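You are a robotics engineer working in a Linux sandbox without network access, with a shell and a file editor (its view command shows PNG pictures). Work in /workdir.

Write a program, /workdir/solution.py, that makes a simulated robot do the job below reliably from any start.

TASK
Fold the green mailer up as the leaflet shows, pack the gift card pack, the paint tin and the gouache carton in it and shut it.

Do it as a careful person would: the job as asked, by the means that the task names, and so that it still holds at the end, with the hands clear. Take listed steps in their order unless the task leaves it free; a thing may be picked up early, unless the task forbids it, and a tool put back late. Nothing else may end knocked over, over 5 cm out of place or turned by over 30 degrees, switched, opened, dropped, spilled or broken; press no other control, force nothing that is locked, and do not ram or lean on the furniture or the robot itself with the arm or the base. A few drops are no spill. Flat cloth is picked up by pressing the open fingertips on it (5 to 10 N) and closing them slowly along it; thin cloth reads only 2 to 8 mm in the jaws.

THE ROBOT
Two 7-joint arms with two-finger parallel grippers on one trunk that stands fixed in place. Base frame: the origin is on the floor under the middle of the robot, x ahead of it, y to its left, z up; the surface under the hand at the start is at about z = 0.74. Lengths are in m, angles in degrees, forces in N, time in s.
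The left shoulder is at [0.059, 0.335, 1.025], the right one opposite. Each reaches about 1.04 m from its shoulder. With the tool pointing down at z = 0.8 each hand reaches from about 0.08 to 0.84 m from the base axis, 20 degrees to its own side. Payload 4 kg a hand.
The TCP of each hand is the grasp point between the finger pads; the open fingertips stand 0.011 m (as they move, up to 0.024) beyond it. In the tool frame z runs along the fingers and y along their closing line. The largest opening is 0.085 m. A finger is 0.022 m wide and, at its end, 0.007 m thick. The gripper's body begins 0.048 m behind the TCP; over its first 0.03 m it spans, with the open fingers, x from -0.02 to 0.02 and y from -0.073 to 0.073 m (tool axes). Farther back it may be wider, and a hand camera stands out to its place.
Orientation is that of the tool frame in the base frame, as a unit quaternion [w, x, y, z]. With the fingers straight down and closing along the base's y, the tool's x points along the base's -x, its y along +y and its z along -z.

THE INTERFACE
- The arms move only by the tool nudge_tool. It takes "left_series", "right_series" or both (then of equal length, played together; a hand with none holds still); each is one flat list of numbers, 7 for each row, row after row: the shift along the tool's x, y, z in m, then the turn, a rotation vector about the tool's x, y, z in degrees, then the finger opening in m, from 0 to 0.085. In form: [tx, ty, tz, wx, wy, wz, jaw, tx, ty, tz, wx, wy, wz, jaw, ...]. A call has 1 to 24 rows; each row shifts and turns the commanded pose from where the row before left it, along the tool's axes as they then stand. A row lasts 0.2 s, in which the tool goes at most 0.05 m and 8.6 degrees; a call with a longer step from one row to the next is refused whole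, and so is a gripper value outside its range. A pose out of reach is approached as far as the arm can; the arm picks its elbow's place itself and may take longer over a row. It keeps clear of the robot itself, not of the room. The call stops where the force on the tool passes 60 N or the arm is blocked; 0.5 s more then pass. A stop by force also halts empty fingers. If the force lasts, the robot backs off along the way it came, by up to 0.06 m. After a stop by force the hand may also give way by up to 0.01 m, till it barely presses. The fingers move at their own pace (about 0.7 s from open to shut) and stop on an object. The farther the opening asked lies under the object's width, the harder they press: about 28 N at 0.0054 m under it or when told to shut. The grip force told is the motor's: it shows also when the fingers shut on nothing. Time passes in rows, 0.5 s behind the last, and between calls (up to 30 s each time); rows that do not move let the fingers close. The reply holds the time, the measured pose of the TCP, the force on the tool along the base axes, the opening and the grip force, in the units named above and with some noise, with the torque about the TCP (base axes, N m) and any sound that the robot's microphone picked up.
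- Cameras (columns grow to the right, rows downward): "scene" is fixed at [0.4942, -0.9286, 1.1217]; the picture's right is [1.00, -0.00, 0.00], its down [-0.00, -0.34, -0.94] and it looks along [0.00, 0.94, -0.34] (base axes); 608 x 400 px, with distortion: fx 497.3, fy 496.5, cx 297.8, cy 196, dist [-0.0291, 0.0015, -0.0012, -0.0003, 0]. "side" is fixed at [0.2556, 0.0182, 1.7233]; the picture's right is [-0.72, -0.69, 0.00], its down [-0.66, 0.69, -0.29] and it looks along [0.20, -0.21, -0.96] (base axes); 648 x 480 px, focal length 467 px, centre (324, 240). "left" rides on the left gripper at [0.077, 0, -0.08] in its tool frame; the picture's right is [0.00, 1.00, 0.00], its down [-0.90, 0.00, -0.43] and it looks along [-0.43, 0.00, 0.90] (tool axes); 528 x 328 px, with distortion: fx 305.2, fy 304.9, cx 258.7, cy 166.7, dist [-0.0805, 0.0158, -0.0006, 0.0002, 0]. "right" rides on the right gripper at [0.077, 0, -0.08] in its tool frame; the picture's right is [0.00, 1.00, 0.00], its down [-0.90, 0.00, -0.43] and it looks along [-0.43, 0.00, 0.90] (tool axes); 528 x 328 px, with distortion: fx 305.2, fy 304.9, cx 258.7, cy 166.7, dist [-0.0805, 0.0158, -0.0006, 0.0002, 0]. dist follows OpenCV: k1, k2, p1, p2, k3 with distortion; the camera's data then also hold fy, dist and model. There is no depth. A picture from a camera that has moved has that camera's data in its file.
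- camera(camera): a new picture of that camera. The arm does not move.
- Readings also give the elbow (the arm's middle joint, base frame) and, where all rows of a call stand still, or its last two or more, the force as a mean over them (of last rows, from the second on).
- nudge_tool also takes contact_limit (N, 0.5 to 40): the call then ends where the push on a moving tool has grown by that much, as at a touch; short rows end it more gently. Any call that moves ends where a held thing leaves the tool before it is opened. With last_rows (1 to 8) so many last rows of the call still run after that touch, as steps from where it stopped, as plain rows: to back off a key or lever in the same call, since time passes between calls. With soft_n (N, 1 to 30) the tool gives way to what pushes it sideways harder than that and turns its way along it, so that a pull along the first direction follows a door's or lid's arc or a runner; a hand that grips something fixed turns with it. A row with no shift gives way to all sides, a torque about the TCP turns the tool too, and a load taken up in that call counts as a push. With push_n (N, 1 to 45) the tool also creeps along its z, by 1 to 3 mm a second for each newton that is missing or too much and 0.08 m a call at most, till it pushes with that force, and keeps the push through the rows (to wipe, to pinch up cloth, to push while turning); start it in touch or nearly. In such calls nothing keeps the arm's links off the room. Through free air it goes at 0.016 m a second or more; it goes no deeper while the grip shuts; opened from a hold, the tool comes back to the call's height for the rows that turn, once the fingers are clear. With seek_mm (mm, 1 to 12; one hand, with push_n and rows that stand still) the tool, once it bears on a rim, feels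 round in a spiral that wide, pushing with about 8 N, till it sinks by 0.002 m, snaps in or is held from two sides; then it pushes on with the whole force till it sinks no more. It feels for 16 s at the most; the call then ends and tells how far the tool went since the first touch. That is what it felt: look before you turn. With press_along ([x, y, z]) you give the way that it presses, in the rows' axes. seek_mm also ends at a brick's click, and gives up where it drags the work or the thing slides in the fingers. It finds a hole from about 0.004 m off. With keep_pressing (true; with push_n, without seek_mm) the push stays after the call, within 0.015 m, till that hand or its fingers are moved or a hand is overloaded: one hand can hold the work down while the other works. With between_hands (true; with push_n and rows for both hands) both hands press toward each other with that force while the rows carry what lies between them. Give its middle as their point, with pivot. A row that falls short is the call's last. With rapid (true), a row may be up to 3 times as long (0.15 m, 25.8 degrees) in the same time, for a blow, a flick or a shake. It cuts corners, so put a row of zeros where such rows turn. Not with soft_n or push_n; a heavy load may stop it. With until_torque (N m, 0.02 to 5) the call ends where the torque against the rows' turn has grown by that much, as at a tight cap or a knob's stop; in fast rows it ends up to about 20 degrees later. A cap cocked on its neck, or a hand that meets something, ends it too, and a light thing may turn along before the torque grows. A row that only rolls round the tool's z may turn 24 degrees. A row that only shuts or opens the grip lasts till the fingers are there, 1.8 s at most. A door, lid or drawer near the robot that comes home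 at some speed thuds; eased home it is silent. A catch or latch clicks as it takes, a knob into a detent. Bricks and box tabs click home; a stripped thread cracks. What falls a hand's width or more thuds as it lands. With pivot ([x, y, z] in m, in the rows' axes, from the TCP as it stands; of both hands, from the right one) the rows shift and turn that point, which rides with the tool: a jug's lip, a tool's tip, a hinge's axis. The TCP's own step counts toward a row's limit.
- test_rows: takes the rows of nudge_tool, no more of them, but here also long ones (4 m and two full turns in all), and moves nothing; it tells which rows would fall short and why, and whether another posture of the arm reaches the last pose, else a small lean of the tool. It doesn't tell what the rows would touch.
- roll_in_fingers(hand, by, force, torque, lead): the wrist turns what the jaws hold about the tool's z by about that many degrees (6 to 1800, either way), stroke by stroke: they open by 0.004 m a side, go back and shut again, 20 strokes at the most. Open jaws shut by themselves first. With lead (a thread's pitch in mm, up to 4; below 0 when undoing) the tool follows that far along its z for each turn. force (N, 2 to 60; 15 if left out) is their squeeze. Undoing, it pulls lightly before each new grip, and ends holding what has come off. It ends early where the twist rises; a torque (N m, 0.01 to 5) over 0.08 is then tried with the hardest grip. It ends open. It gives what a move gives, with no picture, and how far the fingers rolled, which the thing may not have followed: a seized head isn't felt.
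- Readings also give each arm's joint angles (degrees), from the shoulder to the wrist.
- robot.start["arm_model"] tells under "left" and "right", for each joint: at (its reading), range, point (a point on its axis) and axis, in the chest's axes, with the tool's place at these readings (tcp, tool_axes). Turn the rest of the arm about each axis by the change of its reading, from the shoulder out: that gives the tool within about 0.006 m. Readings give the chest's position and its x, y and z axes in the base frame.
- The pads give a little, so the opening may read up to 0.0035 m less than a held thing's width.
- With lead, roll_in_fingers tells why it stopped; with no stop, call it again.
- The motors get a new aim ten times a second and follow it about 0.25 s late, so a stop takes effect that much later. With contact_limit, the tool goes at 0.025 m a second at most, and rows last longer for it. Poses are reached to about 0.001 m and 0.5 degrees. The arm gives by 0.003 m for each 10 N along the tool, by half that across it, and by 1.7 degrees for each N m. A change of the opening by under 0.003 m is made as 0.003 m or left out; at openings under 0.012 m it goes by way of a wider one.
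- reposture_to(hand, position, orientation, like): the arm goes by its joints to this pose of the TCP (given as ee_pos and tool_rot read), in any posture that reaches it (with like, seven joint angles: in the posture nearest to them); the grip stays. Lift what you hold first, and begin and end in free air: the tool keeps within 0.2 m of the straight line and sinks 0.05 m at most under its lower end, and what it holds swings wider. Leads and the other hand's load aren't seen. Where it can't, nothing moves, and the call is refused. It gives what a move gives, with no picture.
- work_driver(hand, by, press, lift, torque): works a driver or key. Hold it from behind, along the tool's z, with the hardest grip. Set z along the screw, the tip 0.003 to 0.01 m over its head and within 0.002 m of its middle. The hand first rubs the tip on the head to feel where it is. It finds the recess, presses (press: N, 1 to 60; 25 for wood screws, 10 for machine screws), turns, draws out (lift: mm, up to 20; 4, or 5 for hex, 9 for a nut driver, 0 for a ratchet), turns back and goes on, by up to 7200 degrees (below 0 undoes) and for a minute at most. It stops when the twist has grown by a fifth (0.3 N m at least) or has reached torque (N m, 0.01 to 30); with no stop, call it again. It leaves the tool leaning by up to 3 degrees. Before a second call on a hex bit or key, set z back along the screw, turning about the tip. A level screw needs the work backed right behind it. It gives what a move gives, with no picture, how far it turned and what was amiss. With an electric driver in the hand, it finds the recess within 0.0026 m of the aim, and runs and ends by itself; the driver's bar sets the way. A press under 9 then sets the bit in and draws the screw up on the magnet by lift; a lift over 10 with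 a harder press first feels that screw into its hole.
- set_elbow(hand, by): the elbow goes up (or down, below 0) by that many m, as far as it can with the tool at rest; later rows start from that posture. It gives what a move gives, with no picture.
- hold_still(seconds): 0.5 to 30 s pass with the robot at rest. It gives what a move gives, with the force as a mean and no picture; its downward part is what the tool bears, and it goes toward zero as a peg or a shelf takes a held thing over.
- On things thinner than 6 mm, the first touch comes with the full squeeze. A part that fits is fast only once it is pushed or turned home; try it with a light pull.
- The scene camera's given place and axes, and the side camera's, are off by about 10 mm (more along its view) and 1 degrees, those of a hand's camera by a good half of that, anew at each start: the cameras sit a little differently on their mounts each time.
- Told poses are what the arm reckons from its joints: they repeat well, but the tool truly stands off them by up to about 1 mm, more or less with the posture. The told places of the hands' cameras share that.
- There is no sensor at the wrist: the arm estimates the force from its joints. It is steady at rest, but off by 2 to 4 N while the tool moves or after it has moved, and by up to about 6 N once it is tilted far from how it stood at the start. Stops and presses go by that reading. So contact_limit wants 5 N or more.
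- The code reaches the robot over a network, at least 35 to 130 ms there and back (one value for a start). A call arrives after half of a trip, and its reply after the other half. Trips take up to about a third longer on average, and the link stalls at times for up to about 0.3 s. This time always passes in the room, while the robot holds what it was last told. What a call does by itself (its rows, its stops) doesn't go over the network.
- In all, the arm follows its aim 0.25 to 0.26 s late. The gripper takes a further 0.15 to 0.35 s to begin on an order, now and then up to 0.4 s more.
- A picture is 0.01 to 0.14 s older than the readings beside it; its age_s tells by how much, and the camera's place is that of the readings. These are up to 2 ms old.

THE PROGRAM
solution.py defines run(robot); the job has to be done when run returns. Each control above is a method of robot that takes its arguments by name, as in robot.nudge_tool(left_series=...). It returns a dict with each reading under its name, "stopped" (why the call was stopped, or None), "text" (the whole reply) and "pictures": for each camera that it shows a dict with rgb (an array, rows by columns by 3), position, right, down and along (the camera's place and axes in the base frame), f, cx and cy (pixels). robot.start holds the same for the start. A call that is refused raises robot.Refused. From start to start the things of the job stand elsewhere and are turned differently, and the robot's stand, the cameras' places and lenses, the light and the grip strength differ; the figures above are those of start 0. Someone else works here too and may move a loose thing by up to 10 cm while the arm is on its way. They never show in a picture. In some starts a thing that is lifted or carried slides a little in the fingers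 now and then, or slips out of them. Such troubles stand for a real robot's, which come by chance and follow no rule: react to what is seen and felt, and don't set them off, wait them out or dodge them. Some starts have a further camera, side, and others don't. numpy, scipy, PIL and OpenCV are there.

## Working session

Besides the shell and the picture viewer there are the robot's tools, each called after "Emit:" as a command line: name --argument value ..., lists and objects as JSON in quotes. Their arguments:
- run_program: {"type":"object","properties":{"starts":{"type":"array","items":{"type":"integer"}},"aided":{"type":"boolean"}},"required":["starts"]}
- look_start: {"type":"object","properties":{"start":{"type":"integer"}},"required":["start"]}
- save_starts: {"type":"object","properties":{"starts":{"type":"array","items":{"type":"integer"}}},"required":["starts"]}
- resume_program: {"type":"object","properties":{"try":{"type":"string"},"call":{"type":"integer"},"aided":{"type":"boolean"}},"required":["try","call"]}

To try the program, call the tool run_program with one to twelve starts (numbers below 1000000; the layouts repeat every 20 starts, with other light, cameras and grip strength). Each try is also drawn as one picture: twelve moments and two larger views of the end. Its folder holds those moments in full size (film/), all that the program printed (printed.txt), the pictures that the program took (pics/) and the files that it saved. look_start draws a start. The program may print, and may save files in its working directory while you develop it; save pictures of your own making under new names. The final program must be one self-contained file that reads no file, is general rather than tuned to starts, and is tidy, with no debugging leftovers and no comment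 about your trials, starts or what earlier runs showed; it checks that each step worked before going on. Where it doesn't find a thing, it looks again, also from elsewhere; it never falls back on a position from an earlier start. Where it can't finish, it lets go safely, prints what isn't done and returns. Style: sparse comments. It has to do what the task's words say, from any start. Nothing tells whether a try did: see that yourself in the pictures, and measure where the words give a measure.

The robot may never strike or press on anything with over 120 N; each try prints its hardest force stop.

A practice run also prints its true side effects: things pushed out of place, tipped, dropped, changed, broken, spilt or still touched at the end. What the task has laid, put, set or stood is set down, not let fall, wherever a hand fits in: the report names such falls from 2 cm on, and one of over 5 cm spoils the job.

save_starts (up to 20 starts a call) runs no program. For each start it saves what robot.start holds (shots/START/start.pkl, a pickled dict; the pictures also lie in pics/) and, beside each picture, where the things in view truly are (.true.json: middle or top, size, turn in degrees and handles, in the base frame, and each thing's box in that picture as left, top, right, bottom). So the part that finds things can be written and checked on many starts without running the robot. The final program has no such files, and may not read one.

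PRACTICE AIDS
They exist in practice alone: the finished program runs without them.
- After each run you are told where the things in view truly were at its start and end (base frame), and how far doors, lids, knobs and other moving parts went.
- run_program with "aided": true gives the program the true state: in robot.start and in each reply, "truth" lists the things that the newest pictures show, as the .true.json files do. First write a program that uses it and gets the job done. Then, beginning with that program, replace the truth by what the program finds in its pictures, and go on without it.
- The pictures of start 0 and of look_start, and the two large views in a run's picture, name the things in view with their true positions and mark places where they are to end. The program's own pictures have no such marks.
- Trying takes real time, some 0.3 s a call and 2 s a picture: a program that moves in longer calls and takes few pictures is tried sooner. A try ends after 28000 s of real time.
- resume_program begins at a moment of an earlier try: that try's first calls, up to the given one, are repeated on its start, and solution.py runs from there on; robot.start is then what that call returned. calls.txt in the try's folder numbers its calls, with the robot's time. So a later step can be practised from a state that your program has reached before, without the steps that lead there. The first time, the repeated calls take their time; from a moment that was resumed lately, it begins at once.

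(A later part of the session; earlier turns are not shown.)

```bash
cd /workdir && cat src/a.py src/b.py
```

```text
"""Folds the green mailer, packs the three goods in it and shuts it.

Places on the mailer are (u, v, z) in mm from the middle of its base: u to the right, v toward the lid.
"""
from collections import namedtuple

import cv2
import numpy as np
from scipy.ndimage import map_coordinates
from scipy.spatial.transform import Rotation

X, Y, Z = np.eye(3)
TABLE = 0.740
HANDS = ('left', 'right')
Pose = namedtuple('Pose', 'p R jaw')


class Trouble(Exception):
    pass


# ---------------------------------------------------------------- geometry

def sind(a):
    return np.sin(np.radians(a))


def cosd(a):
    return np.cos(np.radians(a))


def wrap(a, lo=-180):
    return (a - lo) % 360 + lo


def unit(v):
    return np.asarray(v, float) / np.linalg.norm(v)


def fromvec(v):
    return Rotation.from_rotvec(np.radians(v)).as_matrix()


def tovec(R):
    return np.degrees(Rotation.from_matrix(R).as_rotvec())


def rot(axis, angle):
    return fromvec(unit(axis) * angle)


def down(az):
    """Tool axes with the fingers straight down and the tool's x at this azimuth."""
    return np.array([[cosd(az), sind(az), 0], [sind(az), -cosd(az), 0], [0, 0, -1.]])


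def azimuth_and_lean(R):
    n = np.cross(R[:, 2], Z)
    s = np.linalg.norm(n)
    lean = n / max(s, 1e-9) * np.degrees(np.arctan2(s, -R[2, 2]))
    x = fromvec(-lean) @ R[:, 0]
    return np.degrees(np.arctan2(x[1], x[0])), lean


def tip_reach(opening):
    """How far the fingertips stand beyond the TCP (m)."""
    return np.sqrt(0.0575 ** 2 - (opening / 2 - 0.0057) ** 2) - 0.033


def moved(pose, mm):
    return pose._replace(p=pose.p + np.asarray(mm, float) / 1000)


def drawn(pose, mm):
    return moved(pose, -pose.R[:, 2] * mm)


def jawed(pose, mm):
    return pose._replace(jaw=mm / 1000)


class Frame:
    """A place on the table. With side = -1 it is mirrored, so one motion serves both halves of the mailer."""

    def __init__(self, x, y, yaw, side=1):
        self.o, self.yaw, self.side = np.array([x, y, TABLE]), yaw, side
        self.R = rot(Z, yaw) * [side, 1, 1]

    def mirrored(self, side):
        return Frame(*self.o[:2], self.yaw, side)

    def point(self, p):
        return self.o + np.asarray(p, float) @ self.R.T / 1000

    def local(self, p):
        return (p - self.o) @ self.R * 1000

    def tool(self, p, az, lean=0, toward=0, jaw=0, at=(0, 0, 0)):
        """The pose with the fingertips (or the tool's point `at` from them) on p, the hand leaning toward an azimuth."""
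        R = self.R @ rot((-sind(toward), cosd(toward), 0), lean) @ down(az)
        p = self.point(p) - R @ (Z * tip_reach(jaw / 1000) + np.array(at) / 1000)
        return Pose(p, R * [1, self.side, 1], jaw / 1000)

    def along(self, p, back, x, jaw):
        """The pose with the fingertips on p and the hand in the direction `back` from them."""
        z, x = -self.R @ back, self.R @ x
        return Pose(self.point(p) - z * tip_reach(jaw / 1000), np.array([x, np.cross(z, x), z]).T, jaw / 1000)

    def turn(self, pose, p, axis, angle):
        Q, c = self.R @ rot(axis, angle) @ self.R.T, self.point(p)
        return Pose(c + Q @ (pose.p - c), Q @ pose.R, pose.jaw)

    def carry(self, pose, other):
        Q = other.R @ self.R.T
        return Pose(other.o + Q @ (pose.p - self.o), Q @ pose.R, pose.jaw)

    def way_to(self, other):
        turn = wrap(other.yaw - self.yaw)
        n = 2 + int(max(abs(turn) / 6, np.linalg.norm(other.o - self.o) / 0.025))
        return [Frame(*(self.o + (other.o - self.o) * t)[:2], self.yaw + turn * t) for t in np.linspace(0, 1, n)]

    def near(self, other, mm, degrees):
        return np.linalg.norm(other.o - self.o) < mm / 1000 and abs(wrap(other.yaw - self.yaw)) < degrees


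def upright(x, y, z, az):
    return Pose(np.array([x, y, z]), down(az), 0.085)


# ---------------------------------------------------------------- the mailer's shape

THICK = 2.7
HINGE = THICK / 2
LID_HINGE = np.array([0, 54, 63 + HINGE])
LID_LENGTH = 104.5


def arc(u, v, r, a0, a1):
    return [(u + r * cosd(a), v + r * sind(a)) for a in np.linspace(a0, a1, 5)]


WING = [(0, 2), (15.5, 6.6), (28, 14.8), (41.7, 29.4), (54, 46.8), (54, 79.4), (0, 98.6)]
FLAP = [(72.5, 0), *arc(50.5, 35.5, 22, 0, 90)]


def blank_outline():
    side = [(219.5, 48.7), (158, 51.4), (151.3, 51.5), (151.3, 55.5), (85, 55.5),
            (85, 56.5), (135, 56.5), (135, 98), (112, 113), (85, 115), (85, 117)]
    half = [*arc(0, -117, 11, 90, 0), *[(u, -v) for u, v in side[::-1]], *side, (77, 117),
            *[(77 + u, 117 + v) for u, v in WING], (77, 221.5), *[(u, 221.5 + v) for u, v in FLAP]]
    return np.array([(u, v, THICK) for u, v in half] + [(-u, v, THICK) for u, v in half[:0:-1]])


def lid_way(angle):
    """From the lid's hinge toward its far edge; 0 is upright, 90 shut."""
    return np.array([0, -sind(angle), cosd(angle)])


def lid_panels(hinge, lid, flap, wings):
    out, face = lid_way(lid), lid_way(lid + 90)
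    top = [hinge + u * X + s * out for u, s in ((77, 0), (77, LID_LENGTH), (-77, LID_LENGTH), (-77, 0))]
    tuck = [hinge + LID_LENGTH * out + side * u * X + s * lid_way(lid + flap) for side in (1, -1) for u, s in FLAP[::side]]
    return [top, tuck, *[[hinge + side * (77 + d * cosd(wing)) * X + s * out + d * sind(wing) * face for d, s in WING]
                         for side, wing in zip((1, -1), wings)]]


def box_panels(lid=-29, flap=48, right=98, left=98):
    base = np.array([(89.3, 55.3, 0), (-89.3, 55.3, 0), (-89.3, -55.3, 0), (89.3, -55.3, 0)])
    walls = [[a, b, b + 65.3 * Z, a + 65.3 * Z] for a, b in zip(base, np.roll(base, 1, 0))]
    return [np.array(panel) for panel in (base, *walls, *lid_panels(LID_HINGE, lid, flap, (right, left)))]


def half_made(back):
    """The mailer with its sides still flat and its back wall at an angle."""
    foot = np.array([0, 54, HINGE])
    hinge = foot + 63 * lid_way(back - 90)
    flat = [(219, 52, 0), (-219, 52, 0), (-219, -52, 0), (219, -52, 0)]
    wall = [foot + 85 * X, foot - 85 * X, hinge - 85 * X, hinge + 85 * X]
    return [np.array(panel) for panel in (flat, wall, *lid_panels(hinge, max(back - 120, -90), 0, (0, 0)))]


BLANK = [blank_outline()]
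OPEN_BOX = box_panels()
SHUT_BOX = box_panels(90, 90)


# ---------------------------------------------------------------- seeing

GREEN = 0.3


class Shot:
    """A hand camera's picture. `mount` corrects that camera's place (mm) and axes (degrees)."""

    def __init__(self, picture, mount):
        self.data, self.mount = picture, mount
        self.rgb = np.asarray(picture['rgb'], np.float32)
        r, g, b = np.moveaxis(cv2.GaussianBlur(self.rgb, (0, 0), 0.7), 2, 0)
        self.excess = g - (r + b) / 2
        self.green = np.log((g + 6) ** 2 / ((r + 6) * (b + 6))) * (g > r)

    def pixel(self, P, mount=None):
        c, m = self.data, self.mount if mount is None else mount
        R = np.array([c['right'], c['down'], c['along']], float)
        d = (P - np.array(c['position']) - m[:3] @ R / 1000) @ (fromvec(m[3:]) @ R).T
        depth = np.maximum(d[..., 2], 1e-3)
        x, y = d[..., 0] / depth, d[..., 1] / depth
        r2 = np.minimum(x * x + y * y, 2)
        k1, k2, p1, p2, k3 = c.get('dist', [0] * 5)
        k = 1 + r2 * (k1 + r2 * (k2 + r2 * k3))
        return np.stack([c['f'] * (x * k + 2 * p1 * x * y + p2 * (r2 + 2 * x * x)) + c['cx'],
                         c.get('fy', c['f']) * (y * k + 2 * p2 * x * y + p1 * (r2 + 2 * y * y)) + c['cy']], -1)

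    def inside(self, q, margin=1):
        return ((q >= margin) & (q < np.array(self.green.shape[::-1]) - margin)).all(-1)

    def plan(self, xs, ys, z=TABLE):
        """The picture as a map of the level z, rows along x and columns along y, and where it is valid."""
        q = self.pixel(np.stack(np.broadcast_arrays(xs[:, None], ys, z), -1)).astype(np.float32)
        return cv2.remap(self.rgb, q[..., 0], q[..., 1], cv2.INTER_LINEAR), self.inside(q)


def sample(image, q):
    return map_coordinates(image, [q[..., 1], q[..., 0]], order=1, mode='nearest')


def border(panel):
    """For each edge of the panel, points along it and its direction."""
    return [(np.linspace(a, b, 2 + int(np.linalg.norm(b - a) / 6))[:-1], unit(b - a))
            for a, b in zip(panel, np.roll(panel, -1, 0))]


def silhouette(shot, B, model):
    cover = np.zeros(shot.green.shape, np.float32)
    for panel in model:
        q = shot.pixel(B.point(np.vstack([run for run, _ in border(panel)])))
        cv2.fillPoly(cover, [np.int32(np.clip(q, -3000, 3000) * 8)], 1, shift=3)
    return cover


def best_angle(shots, B, model_at):
    """The angle for which model_at(angle) agrees best with the green in the pictures."""
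    return max(range(0, 130, 5), key=lambda a: sum((silhouette(s, B, model_at(a)) * ((s.green > GREEN) - 0.5)).sum() for s in shots))


def outline(shot, B, model):
    """Model points that lie on its outline in this picture, their pixels and the outward normals there."""
    cover = silhouette(shot, B, model)
    pts, ways = map(np.array, zip(*[(p, way) for panel in model for run, way in border(panel) for p in run[1:]]))
    q = shot.pixel(B.point(pts))
    t = shot.pixel(B.point(pts + ways)) - q
    n = t[:, ::-1] * [1, -1] / (np.linalg.norm(t, axis=1)[:, None] + 1e-9)
    ahead, behind = [sum(sample(cover, q + n * d) > 0.2 for d in ds) for ds in ((2.2, 4), (-2.2, -4))]
    ok = shot.inside(q, 5) & (np.abs(ahead - behind) == 2)
    return pts[ok], q[ok], (n * np.sign(behind - ahead)[:, None])[ok]


def edges(shot, B, model, reach):
    """Where the green ends within `reach` pixels of the outline, and the number of places looked at."""
    pts, q, n = outline(shot, B, model)
    t, k = np.arange(-reach - 3, reach + 3.1, 0.5), np.arange(len(q))
    line = q[:, None] + n[:, None] * t[:, None]
    g = sample(shot.green, line)
    before, after = g[:, :-12], g[:, 12:]
    fall = (g[:, 4:-8] - g[:, 8:-4]) * (before > np.maximum(after + 0.25, GREEN)) * (after < GREEN)
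    i = np.argmax(fall * (1 - 0.3 * np.abs(t[6:-6]) / reach), 1)
    window = sample(shot.excess, line)[k[:, None], i[:, None] + np.arange(13)]
    high, low = window[:, :2].mean(1, keepdims=True), window[:, -2:].mean(1, keepdims=True)
    q = q + n * (t[i] - 0.25 + np.clip((window - low) / np.maximum(high - low, 1), 0, 1).sum(1) / 2)[:, None]
    ok = (fall[k, i] > 0.08) & shot.inside(q, 4)
    return pts[ok], q[ok], n[ok], len(k)


def fit(shots, B, model, mounts=()):
    """Refines B, and the camera mounts given, till the outline lies on the edges seen; also the share that does."""
    prior = np.r_[0.01, 0.01, 0.01, 1, np.tile([0.025] * 3 + [1.6] * 3, len(mounts))]

    def shifted(x):
        return Frame(B.o[0] + x[0] / 1000, B.o[1] + x[1] / 1000, B.yaw + x[2])

    def gaps(x):
        change = {id(m): x[4 + 6 * i:10 + 6 * i] for i, m in enumerate(mounts)}
        return x[3] + np.concatenate([
            ((s.pixel(shifted(x).point(pts), s.mount + change.get(id(s.mount), 0)) - q) * n).sum(1)
            for s, (pts, q, n, _) in zip(shots, seen)])

    for reach in (18, 12, 7, 4, 4):
        seen = [edges(s, B, model, reach) for s in shots]
        x = np.zeros(len(prior))
        r = gaps(x)
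        if len(r) < 15:
            return B, 0
        J = np.array([(gaps(d * 0.01) - r) / 0.01 for d in np.eye(len(x))]).T
        for _ in range(8):
            w = 1 / (1 + ((r + J @ x) * 5 / reach) ** 2)
            x = -np.linalg.solve(J.T @ (J * w[:, None]) + np.diag(prior),
                                 J.T @ (w * r) + prior * np.r_[np.zeros(4), np.ravel(mounts)])
        r, B = gaps(x), shifted(x)
        for i, m in enumerate(mounts):
            m += x[4 + 6 * i:10 + 6 * i]
    return B, (np.abs(r) < 1.8).sum() / sum(looked for *_, looked in seen)


def search(shots, B, model, span, turn):
    """The frame within span (mm) and turn (degrees) of B at which the model lies most on green."""
    dots = []
    for panel in model:
        middle = panel.mean(0)
        axes = np.linalg.svd(panel - middle)[2][:2]
        flat, k = np.float32((panel - middle) @ axes.T), np.arange(-300., 300, 20)
        dots += [middle + [a, b] @ axes for a in k for b in k if cv2.pointPolygonTest(flat, (a, b), False) > 0]
    k = np.linspace(-span, span, 27) / 1000
    shifts, yaws = np.stack(np.meshgrid(k, k, 0), -1).reshape(-1, 1, 3), B.yaw + np.arange(-turn, turn + 1, 4)
    score = np.zeros((len(yaws), len(shifts)))
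    for s in shots:
        gain = cv2.GaussianBlur(np.float32(s.green > GREEN), (0, 0), 3) - 0.4
        for row, yaw in zip(score, yaws):
            q = s.pixel(Frame(*B.o[:2], yaw).point(dots) + shifts)
            ok = s.inside(q)
            q = (q * ok[..., None]).astype(int)
            row += (gain[q[..., 1], q[..., 0]] * ok).sum(1)
    i, j = np.unravel_index(score.argmax(), score.shape)
    return Frame(*(B.o + shifts[j, 0])[:2], wrap(yaws[i]))


def table_edge(shots):
    """x of the table's near edge: the farthest of the long lines that run across in front of the robot."""
    xs, ys, steps = np.arange(0.12, 0.42, 0.001), np.arange(-0.5, 0.4, 0.004), []
    for s in shots:
        im, ok = s.plan(xs, ys)
        im = np.log(cv2.blur(im, (5, 1)) + 10)
        steps.append(np.where(ok[4:] & ok[:-4], np.linalg.norm(im[4:] - im[:-4], axis=2), np.nan))
    line = np.array([np.nanmedian(row) if np.isfinite(row).sum() > 100 else 0 for row in np.hstack(steps)])
    strong = np.flatnonzero(line > 0.12)
    if not len(strong):
        return None
    near = slice(max(strong[-1] - 8, 0), strong[-1] + 3)
    return np.average(xs[2:-2][near], weights=line[near] ** 2)


def gap_to_blank(B, points):
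    shape = np.float32(BLANK[0][:, :2])
    return np.array([-cv2.pointPolygonTest(shape, (u, v), True) for u, v, _ in B.local(points)])


def clutter(shots, B, edge):
    """Points of the table at which the views agree that something stands beside the blank."""
    xs, ys = np.arange(edge + 0.02, 0.9, 0.003), np.arange(-0.62, 0.3, 0.003)
    busy, seen = np.zeros((2, len(xs), len(ys)))
    for s in shots:
        im, ok = s.plan(xs, ys)
        grey = cv2.GaussianBlur(im.mean(2), (0, 0), 0.7)
        ok = cv2.erode(np.uint8(ok & (grey > 60)), np.ones((5, 5))) > 0
        contrast = cv2.morphologyEx(np.log(grey + 10), cv2.MORPH_GRADIENT, np.ones((3, 3)))
        busy += ok & (cv2.dilate(contrast, np.ones((3, 3))) > 0.09)
        seen += ok
    solid = cv2.erode(np.uint8((seen >= 2) & (busy > 0.7 * seen)), np.ones((4, 4)))
    i, j = 3 * np.array(np.nonzero(solid[::3, ::3]))
    points = np.c_[xs[i], ys[j], np.full(len(i), TABLE)]
    return points[gap_to_blank(B, points) > 14]


# Sizes in mm. `patch` is the part that has the telling colour (brightness, red/green, green/blue as logarithms).
# `seat` is where its underside belongs in the mailer, with its length running from front to back.
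Item = namedtuple('Item', 'name length width tall seat patch colour')
GOODS = (
    Item('gift card pack', 85, 54, 16, (20, 2, THICK), (24, 54),
         lambda g, rg, gb: (gb > 0.14) & (rg > 0.42 * gb) & (g > -1.2)),
    Item('paint tin', 72, 50, 17, (29, 2, THICK + 16), (72, 50),
         lambda g, rg, gb: (g < -0.28) & (g > -1.5) & (gb < -0.04) & (rg < 0.1)),
    Item('gouache carton', 92, 26, 19, (-32, 2, THICK), (92, 26),
         lambda g, rg, gb: (gb > 0.22) & (rg < 0.42 * gb) & (rg > -0.1)))


def find_item(shot, item, around, span, floor):
    """The frame (u along its length) of the item standing at height `floor`, and how well it matches."""
    cell = 1.5
    xs, ys = [c + np.arange(-span - 60, span + 60, cell) / 1000 for c in around[:2]]
    im, ok = shot.plan(xs, ys, TABLE + (floor + 0.9 * item.tall) / 1000)
    plain = shot.rgb[(shot.green < GREEN / 2) & (shot.rgb.min(2) >= 0.7 * shot.rgb.max(2))]
    white = np.percentile(plain, 85, axis=0) + 1
    r, g, b = np.moveaxis(np.log(cv2.GaussianBlur(im, (0, 0), 0.8) / white + 0.03), 2, 0)
    mask = np.uint8(item.colour(g, r - g, g - b) & ok)
    for contour in cv2.findContours(mask, cv2.RETR_EXTERNAL, cv2.CHAIN_APPROX_SIMPLE)[0]:
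        if cv2.contourArea(contour) * cell ** 2 < 1.6 * item.patch[0] * item.patch[1]:
            cv2.fillPoly(mask, [contour], 1)
    k, best = np.arange(-42, 43) * cell, (0, *around[:2], -90)
    for yaw in range(-180, 0, 2):
        beyond = np.maximum(np.abs(k[:, None] * cosd(yaw) + k * sind(yaw)) - item.patch[0] / 2,
                            np.abs(k * cosd(yaw) - k[:, None] * sind(yaw)) - item.patch[1] / 2)
        core, whole = [np.clip((m - beyond) / cell + 0.5, 0, 1) for m in (0, 9)]
        kernel = core / core.sum() - (whole - core) / (whole - core).sum()
        score = cv2.filter2D(np.float32(mask), -1, kernel)
        i, j = np.unravel_index(score.argmax(), score.shape)
        best = max(best, (score[i, j], xs[i], ys[j], yaw))
    return Frame(*best[1:]), best[0]
```

```bash
cd /workdir && cat src/c.py && sed -n 1,330p src/d.py
```

```text
# ---------------------------------------------------------------- moving

class Rig:
    """Moves the hands through absolute poses. Hands in `steady` are kept on their last aim meanwhile."""

    def __init__(self, robot):
        self.robot, self.last = robot, robot.start
        self.cmd = {h: self.pose(h) for h in HANDS}
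        self.aim, self.rest, self.steady, self.clicks = dict(self.cmd), {}, set(), 0
        self.mounts = {h: np.zeros(6) for h in HANDS}

    def pose(self, hand):
        w, *xyz = self.last[hand + '_tool_rot']
        return Pose(np.array(self.last[hand + '_ee_pos'], float), Rotation.from_quat([*xyz, w]).as_matrix(),
                    float(np.clip(self.last[hand + '_grip_width'], 0, 0.085)))

    def opening(self, hand):
        return self.last[hand + '_grip_width'] * 1000

    def force(self, hand):
        return np.array(self.last[hand + '_contact_force'], float)

    def look(self, *hands):
        return [Shot(self.robot.camera(camera=h)['pictures'][h], self.mounts[h]) for h in hands]

    def posture(self, hand, pose, joints):
        *xyz, w = Rotation.from_matrix(pose.R).as_quat().tolist()
        self.last = self.robot.reposture_to(hand=hand, position=pose.p.tolist(), orientation=[w, *xyz], like=joints)
        self.cmd[hand] = self.aim[hand] = self.pose(hand)

    def turning(self, hand, a, b):
        """The size of the turn from a to b and its course; large ones go the way round that the wrist allows."""
        v = tovec(a.R.T @ b.R)
        if np.linalg.norm(v) < 50:
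            return np.linalg.norm(v), lambda t: a.R @ fromvec(v * t)
        (az0, lean0), (az1, lean1) = azimuth_and_lean(a.R), azimuth_and_lean(b.R)
        wrist = self.last[hand + '_joint angles'][6]
        az0 = wrap(az0, 140 - wrist if hand == 'left' else wrist - 155)
        az1 = wrap(az1, 140 if hand == 'left' else -170)
        size = abs(az1 - az0) + np.linalg.norm(lean1 - lean0)
        return size, lambda t: fromvec(lean0 + (lean1 - lean0) * t) @ down(az0 + (az1 - az0) * t)

    def rows(self, ways, step, turn):
        rows, now = [], {h: self.cmd[h] for h in ways}
        for i in range(max(map(len, ways.values()))):
            goal = {h: way[min(i, len(way) - 1)] for h, way in ways.items()}
            turns = {h: self.turning(h, now[h], goal[h]) for h in ways}
            n = max(np.ceil(max(np.linalg.norm(goal[h].p - now[h].p) * 1000 / step, turns[h][0] / turn, 1)) for h in ways)
            rows += [{h: Pose(now[h].p + (goal[h].p - now[h].p) * t, turns[h][1](t), goal[h].jaw) for h in ways}
                     for t in np.arange(1, n + 1) / n]
            now = goal
        return rows

    def series(self, hand, poses):
        """The poses as steps. The robot rounds these, so `cmd` follows the rounded ones."""
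        numbers = []
        for b in poses:
            a = self.cmd[hand]
            shift, turn = np.round((b.p - a.p) @ a.R, 4), np.round(tovec(a.R.T @ b.R), 1)
            self.cmd[hand] = Pose(a.p + a.R @ shift, a.R @ fromvec(turn), b.jaw)
            numbers += [*shift.tolist(), *turn.tolist(), float(b.jaw)]
        return numbers

    def go(self, step=40, turn=8, touch=None, **ways):
        """Plays the ways given by hand, at `step` mm a row. Returns why it stopped short, or None."""
        ways = {**{h: [self.aim[h]] for h in self.steady}, **{h: w if isinstance(w, list) else [w] for h, w in ways.items()}}
        self.aim.update({h: way[-1] for h, way in ways.items()})
        rows = self.rows(ways, step, turn)
        while rows:
            series = {h + '_series': self.series(h, [row[h] for row in rows[:24]]) for h in ways}
            self.last = self.robot.nudge_tool(**series, **({'contact_limit': touch} if touch else {}))
            self.clicks += self.last['text'].count('click')
            why = self.last['stopped'] or ('out of reach' if 'out of reach' in self.last['text'] else None)
            if why:
                i = np.argmin([sum(np.linalg.norm(row[h].p - self.pose(h).p) for h in ways) for row in rows[:24]])
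                self.cmd.update({h: self.pose(h)._replace(jaw=rows[i][h].jaw) for h in ways})
                self.rest = {h: [row[h] for row in rows[i:]] for h in ways}
                return why
            rows = rows[24:]
        return None

    def move(self, step=40, turn=8, **ways):
        """As go, but all the way: a panel that slides out from between the fingers is no reason to stop."""
        for _ in range(5):
            why = self.go(step, turn, **ways)
            if not why:
                return
            if 'left the tool' not in why:
                break
            ways = self.rest
        raise Trouble('a move fell short: ' + why)

    def wait(self, hand, seconds):
        self.move(**{hand: [self.aim[hand]] * max(1, int((seconds - 0.5) / 0.2))})


# ---------------------------------------------------------------- the job

HOME = (0.42, -0.21, -90)
TRAY = 4


def hands(B):
    """The hand on the frame's +u side, and the other one."""
    return HANDS[::-B.side]


def touching(B, p, normal, az, lean, toward):
    """Shut fingertips laid against a panel whose middle plane goes through p."""
    R, n = B.tool(p, az, lean, toward).R, B.R @ normal
    return B.tool(p + normal * (HINGE + 10 * abs(R[:, 0] @ n) + 5 * abs(R[:, 1] @ n)), az, lean, toward)


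def front_grip(B, wall=90, tilt=0):
    """The left hand's hold on the front wall, that wall at an angle and the base tilted up about its back crease."""
    pose = B.turn(B.tool((-62, -54, HINGE + 36), 0), (0, -54, HINGE), X, 90 - wall)
    return B.turn(pose, (0, 54, HINGE), X, -tilt)


def side_chain(outer, inner, s):
    """The point s mm along the inner side wall, and that wall's outward normal, at the two walls' angles."""
    way = [np.array([cosd(a), 0, sind(a)]) for a in (outer, (outer + inner) / 2, inner)]
    return np.array([88, 0, HINGE]) + 63.3 * way[0] + 6.7 * way[1] + s * way[2], np.cross(Y, way[2])


def around(item, F, floor, spare=-4):
    """The hand about an item that stands at F on the level `floor`, open by `spare` more than its width."""
    return jawed(F.tool((0, 0, floor + item.tall - 11), 0, jaw=item.width + max(spare, 0)), item.width + spare)


class Job:
    def __init__(self, robot):
        self.rig = Rig(robot)
        self.B = self.edge = self.clutter = self.load = None

    # -- finding things

    def survey(self):
        """Finds the blank, the table's edge and the goods, and calibrates the hand cameras on the blank."""
        g = self.rig
        g.posture('left', upright(0.45, 0.22, 1.08, 180), [-10, 26, -38, 84, 16, 76, 151])
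        g.posture('right', upright(0.45, -0.26, 1.08, 180), [-34, 35, -77, 85, 34, 86, 138])
        views = [((0.42, 0.05, 180), (0.44, -0.26, 180)), ((0.42, 0.05, -90), (0.42, -0.33, -90)),
                 ((0.42, 0.20, 90), (0.42, -0.04, 90))]
        for z in (1.10, 1.13, 1.16):
            shots = []
            for view in views:
                g.move(**{h: [upright(x, y, z, az)] * 3 for h, (x, y, az) in zip(HANDS, view)})
                shots += g.look(*HANDS)
            views.reverse()
            for mount in g.mounts.values():
                mount[:] = 0
            rough = search(shots[1::2], Frame(0.45, -0.15, 0), BLANK, 200, 180)
            self.B, share = fit(shots, rough, BLANK, list(g.mounts.values()))
            self.edge = table_edge(shots)
            if share > 0.75 and self.edge:
                self.clutter = clutter(shots, self.B, self.edge)
                return
        raise Trouble("the blank or the table's edge is not to be seen")

    def sight(self, model, eyes, least):
        """Where the mailer is seen, also when it has been moved; None if the pictures don't show it."""
        shots = self.rig.look(*eyes)
        B, share = fit(shots, self.B, model)
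        if share < least:
            B, share = fit(shots, search(shots, self.B, model, 120, 48), model)
        return B if share >= least else None

    def unmoved(self, model, eyes, least, mm, degrees):
        B, share = fit(self.rig.look(*eyes), self.B, model)
        return share >= least and B.near(self.B, mm, degrees)

    def sight_blank(self):
        F = Frame(*self.B.o[:2], -90)
        for z in (150, 200, 260):
            self.rig.move(left=[F.tool((-115, 0, z), 125, jaw=85)] * 3, right=[F.tool((115, 0, z), 55, jaw=85)] * 3)
            B = self.sight(BLANK, HANDS, 0.6)
            if B:
                return B
        raise Trouble('the blank is not to be seen')

    # -- front and back wall

    def slide_route(self, goal):
        """The way to slide the blank to the goal that keeps it farthest from the other things and the trunk."""
        B = self.B

        def cost(way):
            crowding = sum(np.sum(np.clip(25 - gap_to_blank(F, self.clutter), 0, None) ** 2) for F in way)
            overhang = sum(max(0, 190 - 1000 * F.point(BLANK[0])[:, 0].min()) ** 2 for F in way)
            return crowding + 10 * overhang + 30 * len(way)

        vias = [Frame(x, y, yaw) for x in (B.o[0], goal.o[0] + 0.05) for y in (B.o[1], goal.o[1] - 0.02)
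                for yaw in (B.yaw, goal.yaw)]
        return min([B.way_to(goal)] + [B.way_to(via) + via.way_to(goal) for via in vias], key=cost)

    def slide_to_edge(self):
        """Slides the blank under two fingertips till its front wall overhangs the table."""
        g, goal = self.rig, Frame(self.edge + 0.101, -0.23, -90)

        def tips(F, z):
            half = wrap(goal.yaw - B.yaw) / 2
            v = np.clip(2 * half, -40, 40)
            return {'left': F.tool((-120, -v, z - 2), 100 + half, 14, 185 + half),
                    'right': F.tool((120, v, z), 70 + half, 15, 70 + half)}

        for _ in range(6):
            B = self.B = self.sight_blank()
            if 1000 * abs(B.o[0] - goal.o[0]) + abs(wrap(B.yaw - goal.yaw)) < 5 and B.near(goal, 20, 3):
                return
            g.move(**tips(B, 90))
            if not self.unmoved(BLANK, HANDS, 0.4, 12, 5):
                continue
            g.move(**tips(B, 15))
            g.move(step=5, **tips(B, 0))
            way = self.slide_route(Frame(*(goal.o + 0.1 * (goal.o - B.o))[:2], goal.yaw + 0.1 * wrap(goal.yaw - B.yaw)))
            g.move(step=12, **{h: [tips(F, 0)[h] for F in way] for h in HANDS})
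            g.move(**tips(way[-1], 50))
            self.B = goal
        raise Trouble("the blank would not slide to the table's edge")

    def raise_front(self):
        """Hooks the overhanging front wall up with one finger and pinches it."""
        g = self.rig

        def hook(angle, gap, dip=11, jaw=70):
            p = (-62, -54 - 63 * cosd(angle) - gap, HINGE + 63 * sind(angle))
            return B.tool(p, 0, 15, -90, jaw, (0, jaw / 2, -dip))

        for _ in range(3):
            self.slide_to_edge()
            B = self.B
            g.move(left=drawn(hook(0, 5), 80), right=B.tool((-20, 60, 70), 135, 35, 45))
            g.move(left=drawn(hook(0, 5), 20), right=B.tool((-55, 42, 20), 135, 35, 45))
            if not self.unmoved(BLANK, HANDS, 0.3, 5, 3):
                g.move(**{h: moved(g.aim[h], Z * 100) for h in HANDS})
                continue
            g.move(step=6, left=hook(0, 5), right=B.tool((-55, 42, -1), 135, 35, 45))
            g.steady = {'right'}
            g.move(step=2, left=hook(0, -3))
            g.move(step=4, left=[hook(*w) for w in ((8, -3), (20, -2.5), (35, -2), (50, -1.5), (75, -1.5))])
            g.move(step=4, left=[hook(75, -1.5, 25, jaw) for jaw in (70, 40, 14)])
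            g.move(left=front_grip(B, 75))
            g.steady = {'left'}
            g.move(right=drawn(g.cmd['right'], 100))
            if self.holds('left'):
                return
            self.let_go('left')
        raise Trouble('the front wall could not be picked up')

    def holds(self, hand, low=1.5, high=5):
        return low < self.rig.opening(hand) < high

    def let_go(self, hand):
        g = self.rig
        g.steady.discard(hand)
        g.move(**{hand: [jawed(g.aim[hand], 24)] * 2})
        g.move(**{hand: drawn(g.aim[hand], 70)})

    def carry(self, hand, x, y, yaw, **others):
        g, B, goal = self.rig, self.B, Frame(x, y, yaw)
        way = [B.carry(g.aim[hand], F) for F in B.way_to(goal)]
        g.move(**{hand: [moved(pose, Z * 0.5) for pose in way] + way[-1:]}, **others)
        self.B = goal
        if not self.holds(hand, high=12):
            raise Trouble('the mailer slipped out of the fingers')

    def bend_back(self):
        """Pins the lid and swings the base up, which starts the back wall's crease."""
        g, B = self.rig, self.B

        def pin(z, out=0):
            return B.tool((45 + out, 140 + out / 2, z), 120, 45, 30)

        swing = [(82, 5), (74, 10), (60, 20), (48, 32), (38, 45), (28, 58), (20, 70), (12, 82), (4, 93), (-4, 103)]
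        g.move(left=front_grip(B), right=pin(100, 40))
        g.move(right=pin(15))
        g.move(step=5, right=pin(3))
        g.steady = set(HANDS)
        g.move(left=[front_grip(B, *w) for w in swing])
        g.wait('left', 3)
        g.move(left=[front_grip(B, *w) for w in swing[:4:-1]])
        g.steady = {'left'}
        g.move(right=[pin(20, 10), pin(40, 60), B.tool((260, 150, 100), 100, 40, 10)])
        g.move(left=[front_grip(B, *w) for w in ((38, 45), (50, 32), (62, 20), (76, 10), (90, 0), (105, 0))])

    def overbend_back(self):
        """Folds the back wall far over, so that it springs back to upright."""
        g = self.rig
        self.carry('left', 0.42, -0.15, -175, right=self.B.tool((300, 110, 150), 90, 40, 0))
        B = self.B

        def push(angle, lean, r=54):
            p = np.array([0, 54 + r * cosd(angle), HINGE + r * sind(angle)])
            return touching(B, p, np.array([0, sind(angle), -cosd(angle)]), 180, lean, 90)

        g.move(right=[B.tool((0, v, z), 180, 60, 90) for v, z in ((260, 60), (200, 40), (140, 40))])
        way = ((55, 60, 105), (70, 57, 105), (85, 52, 105), (100, 45, 95), (115, 38, 82), (128, 34, 72), (138, 32, 72), (148, 32, 72))
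        g.move(step=8, turn=6, right=[push(a, lean) for a, lean, _ in way], left=[front_grip(B, w) for *_, w in way])
        for angle in (156, 164, 170, 175):
            g.move(step=4, right=[push(angle, 32, 52)] * 8)
        g.wait('right', 5)
        g.move(step=10, right=[push(*w) for w in ((155, 32), (135, 32), (120, 35), (100, 45), (80, 52), (60, 55))])
        g.move(right=B.tool((60, 280, 140), 180, 45, 90), left=front_grip(B))
        self.carry('left', 0.42, -0.22, -90, right=Frame(0.42, -0.22, -90).tool((280, 0, 130), 90, 45))

    def raise_back(self):
        self.carry('left', min(self.B.o[0], 0.385), -0.22, -90)
        self.bend_back()
        for _ in range(2):
            self.overbend_back()
            self.watch(230, -20, 220)
            angle = best_angle(self.rig.look('right'), self.B, half_made)
            self.rig.move(right=self.B.tool((280, 0, 130), 90, 45))
            if angle >= 65:
                return
        raise Trouble('the back wall does not stay up')

    # -- side walls

    def fold_ear(self, B, end):
        """Sweeps the ear of the back (end = 1) or front (-1) wall inward, far enough for it to stay."""
        g, h = self.rig, hands(B)[0]

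        def tip(angle, gap=0):
            way, normal = np.array([[cosd(angle), -end * sind(angle), 0], [sind(angle), end * cosd(angle), 0]])
            return touching(B, np.array([85, end * 55, 10]) + 40 * way + gap * normal, normal, 90, 52, 0)

        first, behind = (-45, B.tool((98, 114, 10), 90, 52)) if end > 0 else (-5, tip(-5, 15))
        g.move(**{h: [drawn(behind, 70), behind]})
        g.move(step=10, **{h: [tip(a) for a in np.linspace(first, 155, 12)]})
        g.wait(h, 3)
        g.move(step=15, **{h: [tip(135, 1), tip(115, 2), tip(95, 4), drawn(tip(85, 8), 70)]})

    def roll_side(self, B, lifted):
        """Gets under the side wall while the other hand holds the mailer `lifted`, and rolls it over the ears."""
        g, (h, holder), v = self.rig, hands(B), -6
        level = g.aim[holder]

        def lead(outer, inner, s, lean, jaw=0):
            p, n = side_chain(outer, inner, s)
            return B.tool(p + v * Y + n * (HINGE + 3.5 * abs(sind(inner + lean))), 90, lean, 0, jaw, (0, -jaw / 2 - 3.5, 0))

        def fork(outer, inner, s, r):
            p, n = side_chain(outer, inner, s)
            p, q = p + n * HINGE, np.array([88, 0, HINGE]) + rot(Y, -outer) @ [r, 0, -HINGE]
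            d = p - q
            return B.tool((p + q) / 2 + v * Y, 90, np.degrees(np.arctan2(d[2], -d[0])), 0, np.linalg.norm(d))

        g.move(**{h: B.tool((250, v, 60), 90, 52)})
        g.move(step=15, **{holder: lifted, h: B.tool((240, v, 9), 90, 50)})
        g.move(step=10, **{h: [B.tool((206, v, 9), 90, 50), B.tool((198, v, 21), 90, 57)]})
        g.move(step=10, **{holder: level, h: B.tool((190, v, 36), 90, 58)})
        g.move(step=10, **{h: [lead(*w, 44, 58) for w in ((25, 41), (40, 58), (55, 77), (70, 100))]})
        g.move(step=5, **{h: lead(82, 122, 42, 56, 30)})
        for w in ((88, 142, 40, 50), (90, 162, 40, 47), (90, 185, 40, 43), (90, 205, 40, 40), (90, 222, 42, 35),
                  (90, 235, 48, 24), (90, 245, 52, 16)):
            g.move(step=4, turn=4, **{h: fork(*w)})
        self.lock_side(B, v)

    def lock_side(self, B, v):
        """Works the inner wall up to the outer one, drags its tabs down into their slots and presses the top flat."""
        g, h = self.rig, hands(B)[0]

        def astride(z, jaw):
            return B.tool((89.4, v, z), 90, jaw=jaw, at=(0, jaw / 2, 0))

        g.clicks = 0
        for z in (12, 10, 9, 9, 8, 8, 7, 7):
            width = g.opening(h)
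            g.move(step=3, **{h: [astride(z, width + 3)] * 2})
            g.move(step=2, **{h: [jawed(astride(z, max(width - 6, 9.4)), 0)] * 3})
            if g.opening(h) < 12:
                for z in (4, 0, -3, -6, -9):
                    if g.clicks < 2 and g.force(h)[2] < 38:
                        g.move(step=2, **{h: jawed(astride(z, 9.4), 0)})
                g.move(step=6, **{h: jawed(astride(5, 9.4), 0)})
            if g.clicks >= 2:
                break
        g.move(**{h: [B.tool((84.6, v, 12), 90, jaw=26)] * 3 + [B.tool((84.6, v, 85), 90, jaw=26), B.tool((83, 0, 78), 90)]})
        for z in (62, 55, 51, 48):
            g.move(step=3, **{h: B.tool((83, 0, z), 90)})
            if g.force(h)[2] > 20:
                break
        g.move(**{h: B.tool((83, 0, 80), 90)})
        if g.clicks < 2:
            raise Trouble("a side wall's tabs did not click home")

    def right_side(self):
        g, B = self.rig, self.B
        self.fold_ear(B, 1)
        self.fold_ear(B, -1)
        self.roll_side(B, B.turn(front_grip(B, 75), (-219, 0, 0), Y, -8))
        g.move(step=15, right=[B.tool((84.6, 0, z), 90, jaw=30) for z in (80, 80, 34)])
        g.move(right=[B.tool((84.6, 0, 34), 90, jaw=14), jawed(B.tool((84.6, 0, 34), 90, jaw=9), 0)])
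        if not self.holds('right', 7, 12):
            raise Trouble('the right side wall is not shut')
        g.steady.add('right')
        self.let_go('left')

    def left_side(self):
        g = self.rig
        self.carry('right', 0.39, -0.345, -90)
        M = self.B.mirrored(-1)
        self.fold_ear(M, 1)
        self.fold_ear(M, -1)
        self.roll_side(M, M.turn(g.aim['right'], (-88, 0, 0), Y, -11))
        g.move(left=moved(g.aim['left'], (0, 60, 60)))

    # -- the lid's wings and flap

    def pinch_front(self, B):
        g, h = self.rig, hands(B)[0]

        def at(z, jaw):
            return B.tool((62, -54, z), 90 - 90 * B.side, jaw=jaw)

        g.move(**{h: at(110, 30)})
        g.move(step=15, **{h: [at(75, 30), at(37, 30)]})
        g.move(**{h: [at(37, 14), at(37, 0)]})
        if not self.holds(h):
            raise Trouble('the front wall could not be gripped')
        g.steady.add(h)

    def swing_panel(self, hand, fork, jaw, top, rest):
        """Takes a panel loosely between the fingers, swings it to `top` and leaves it at `rest`."""
```

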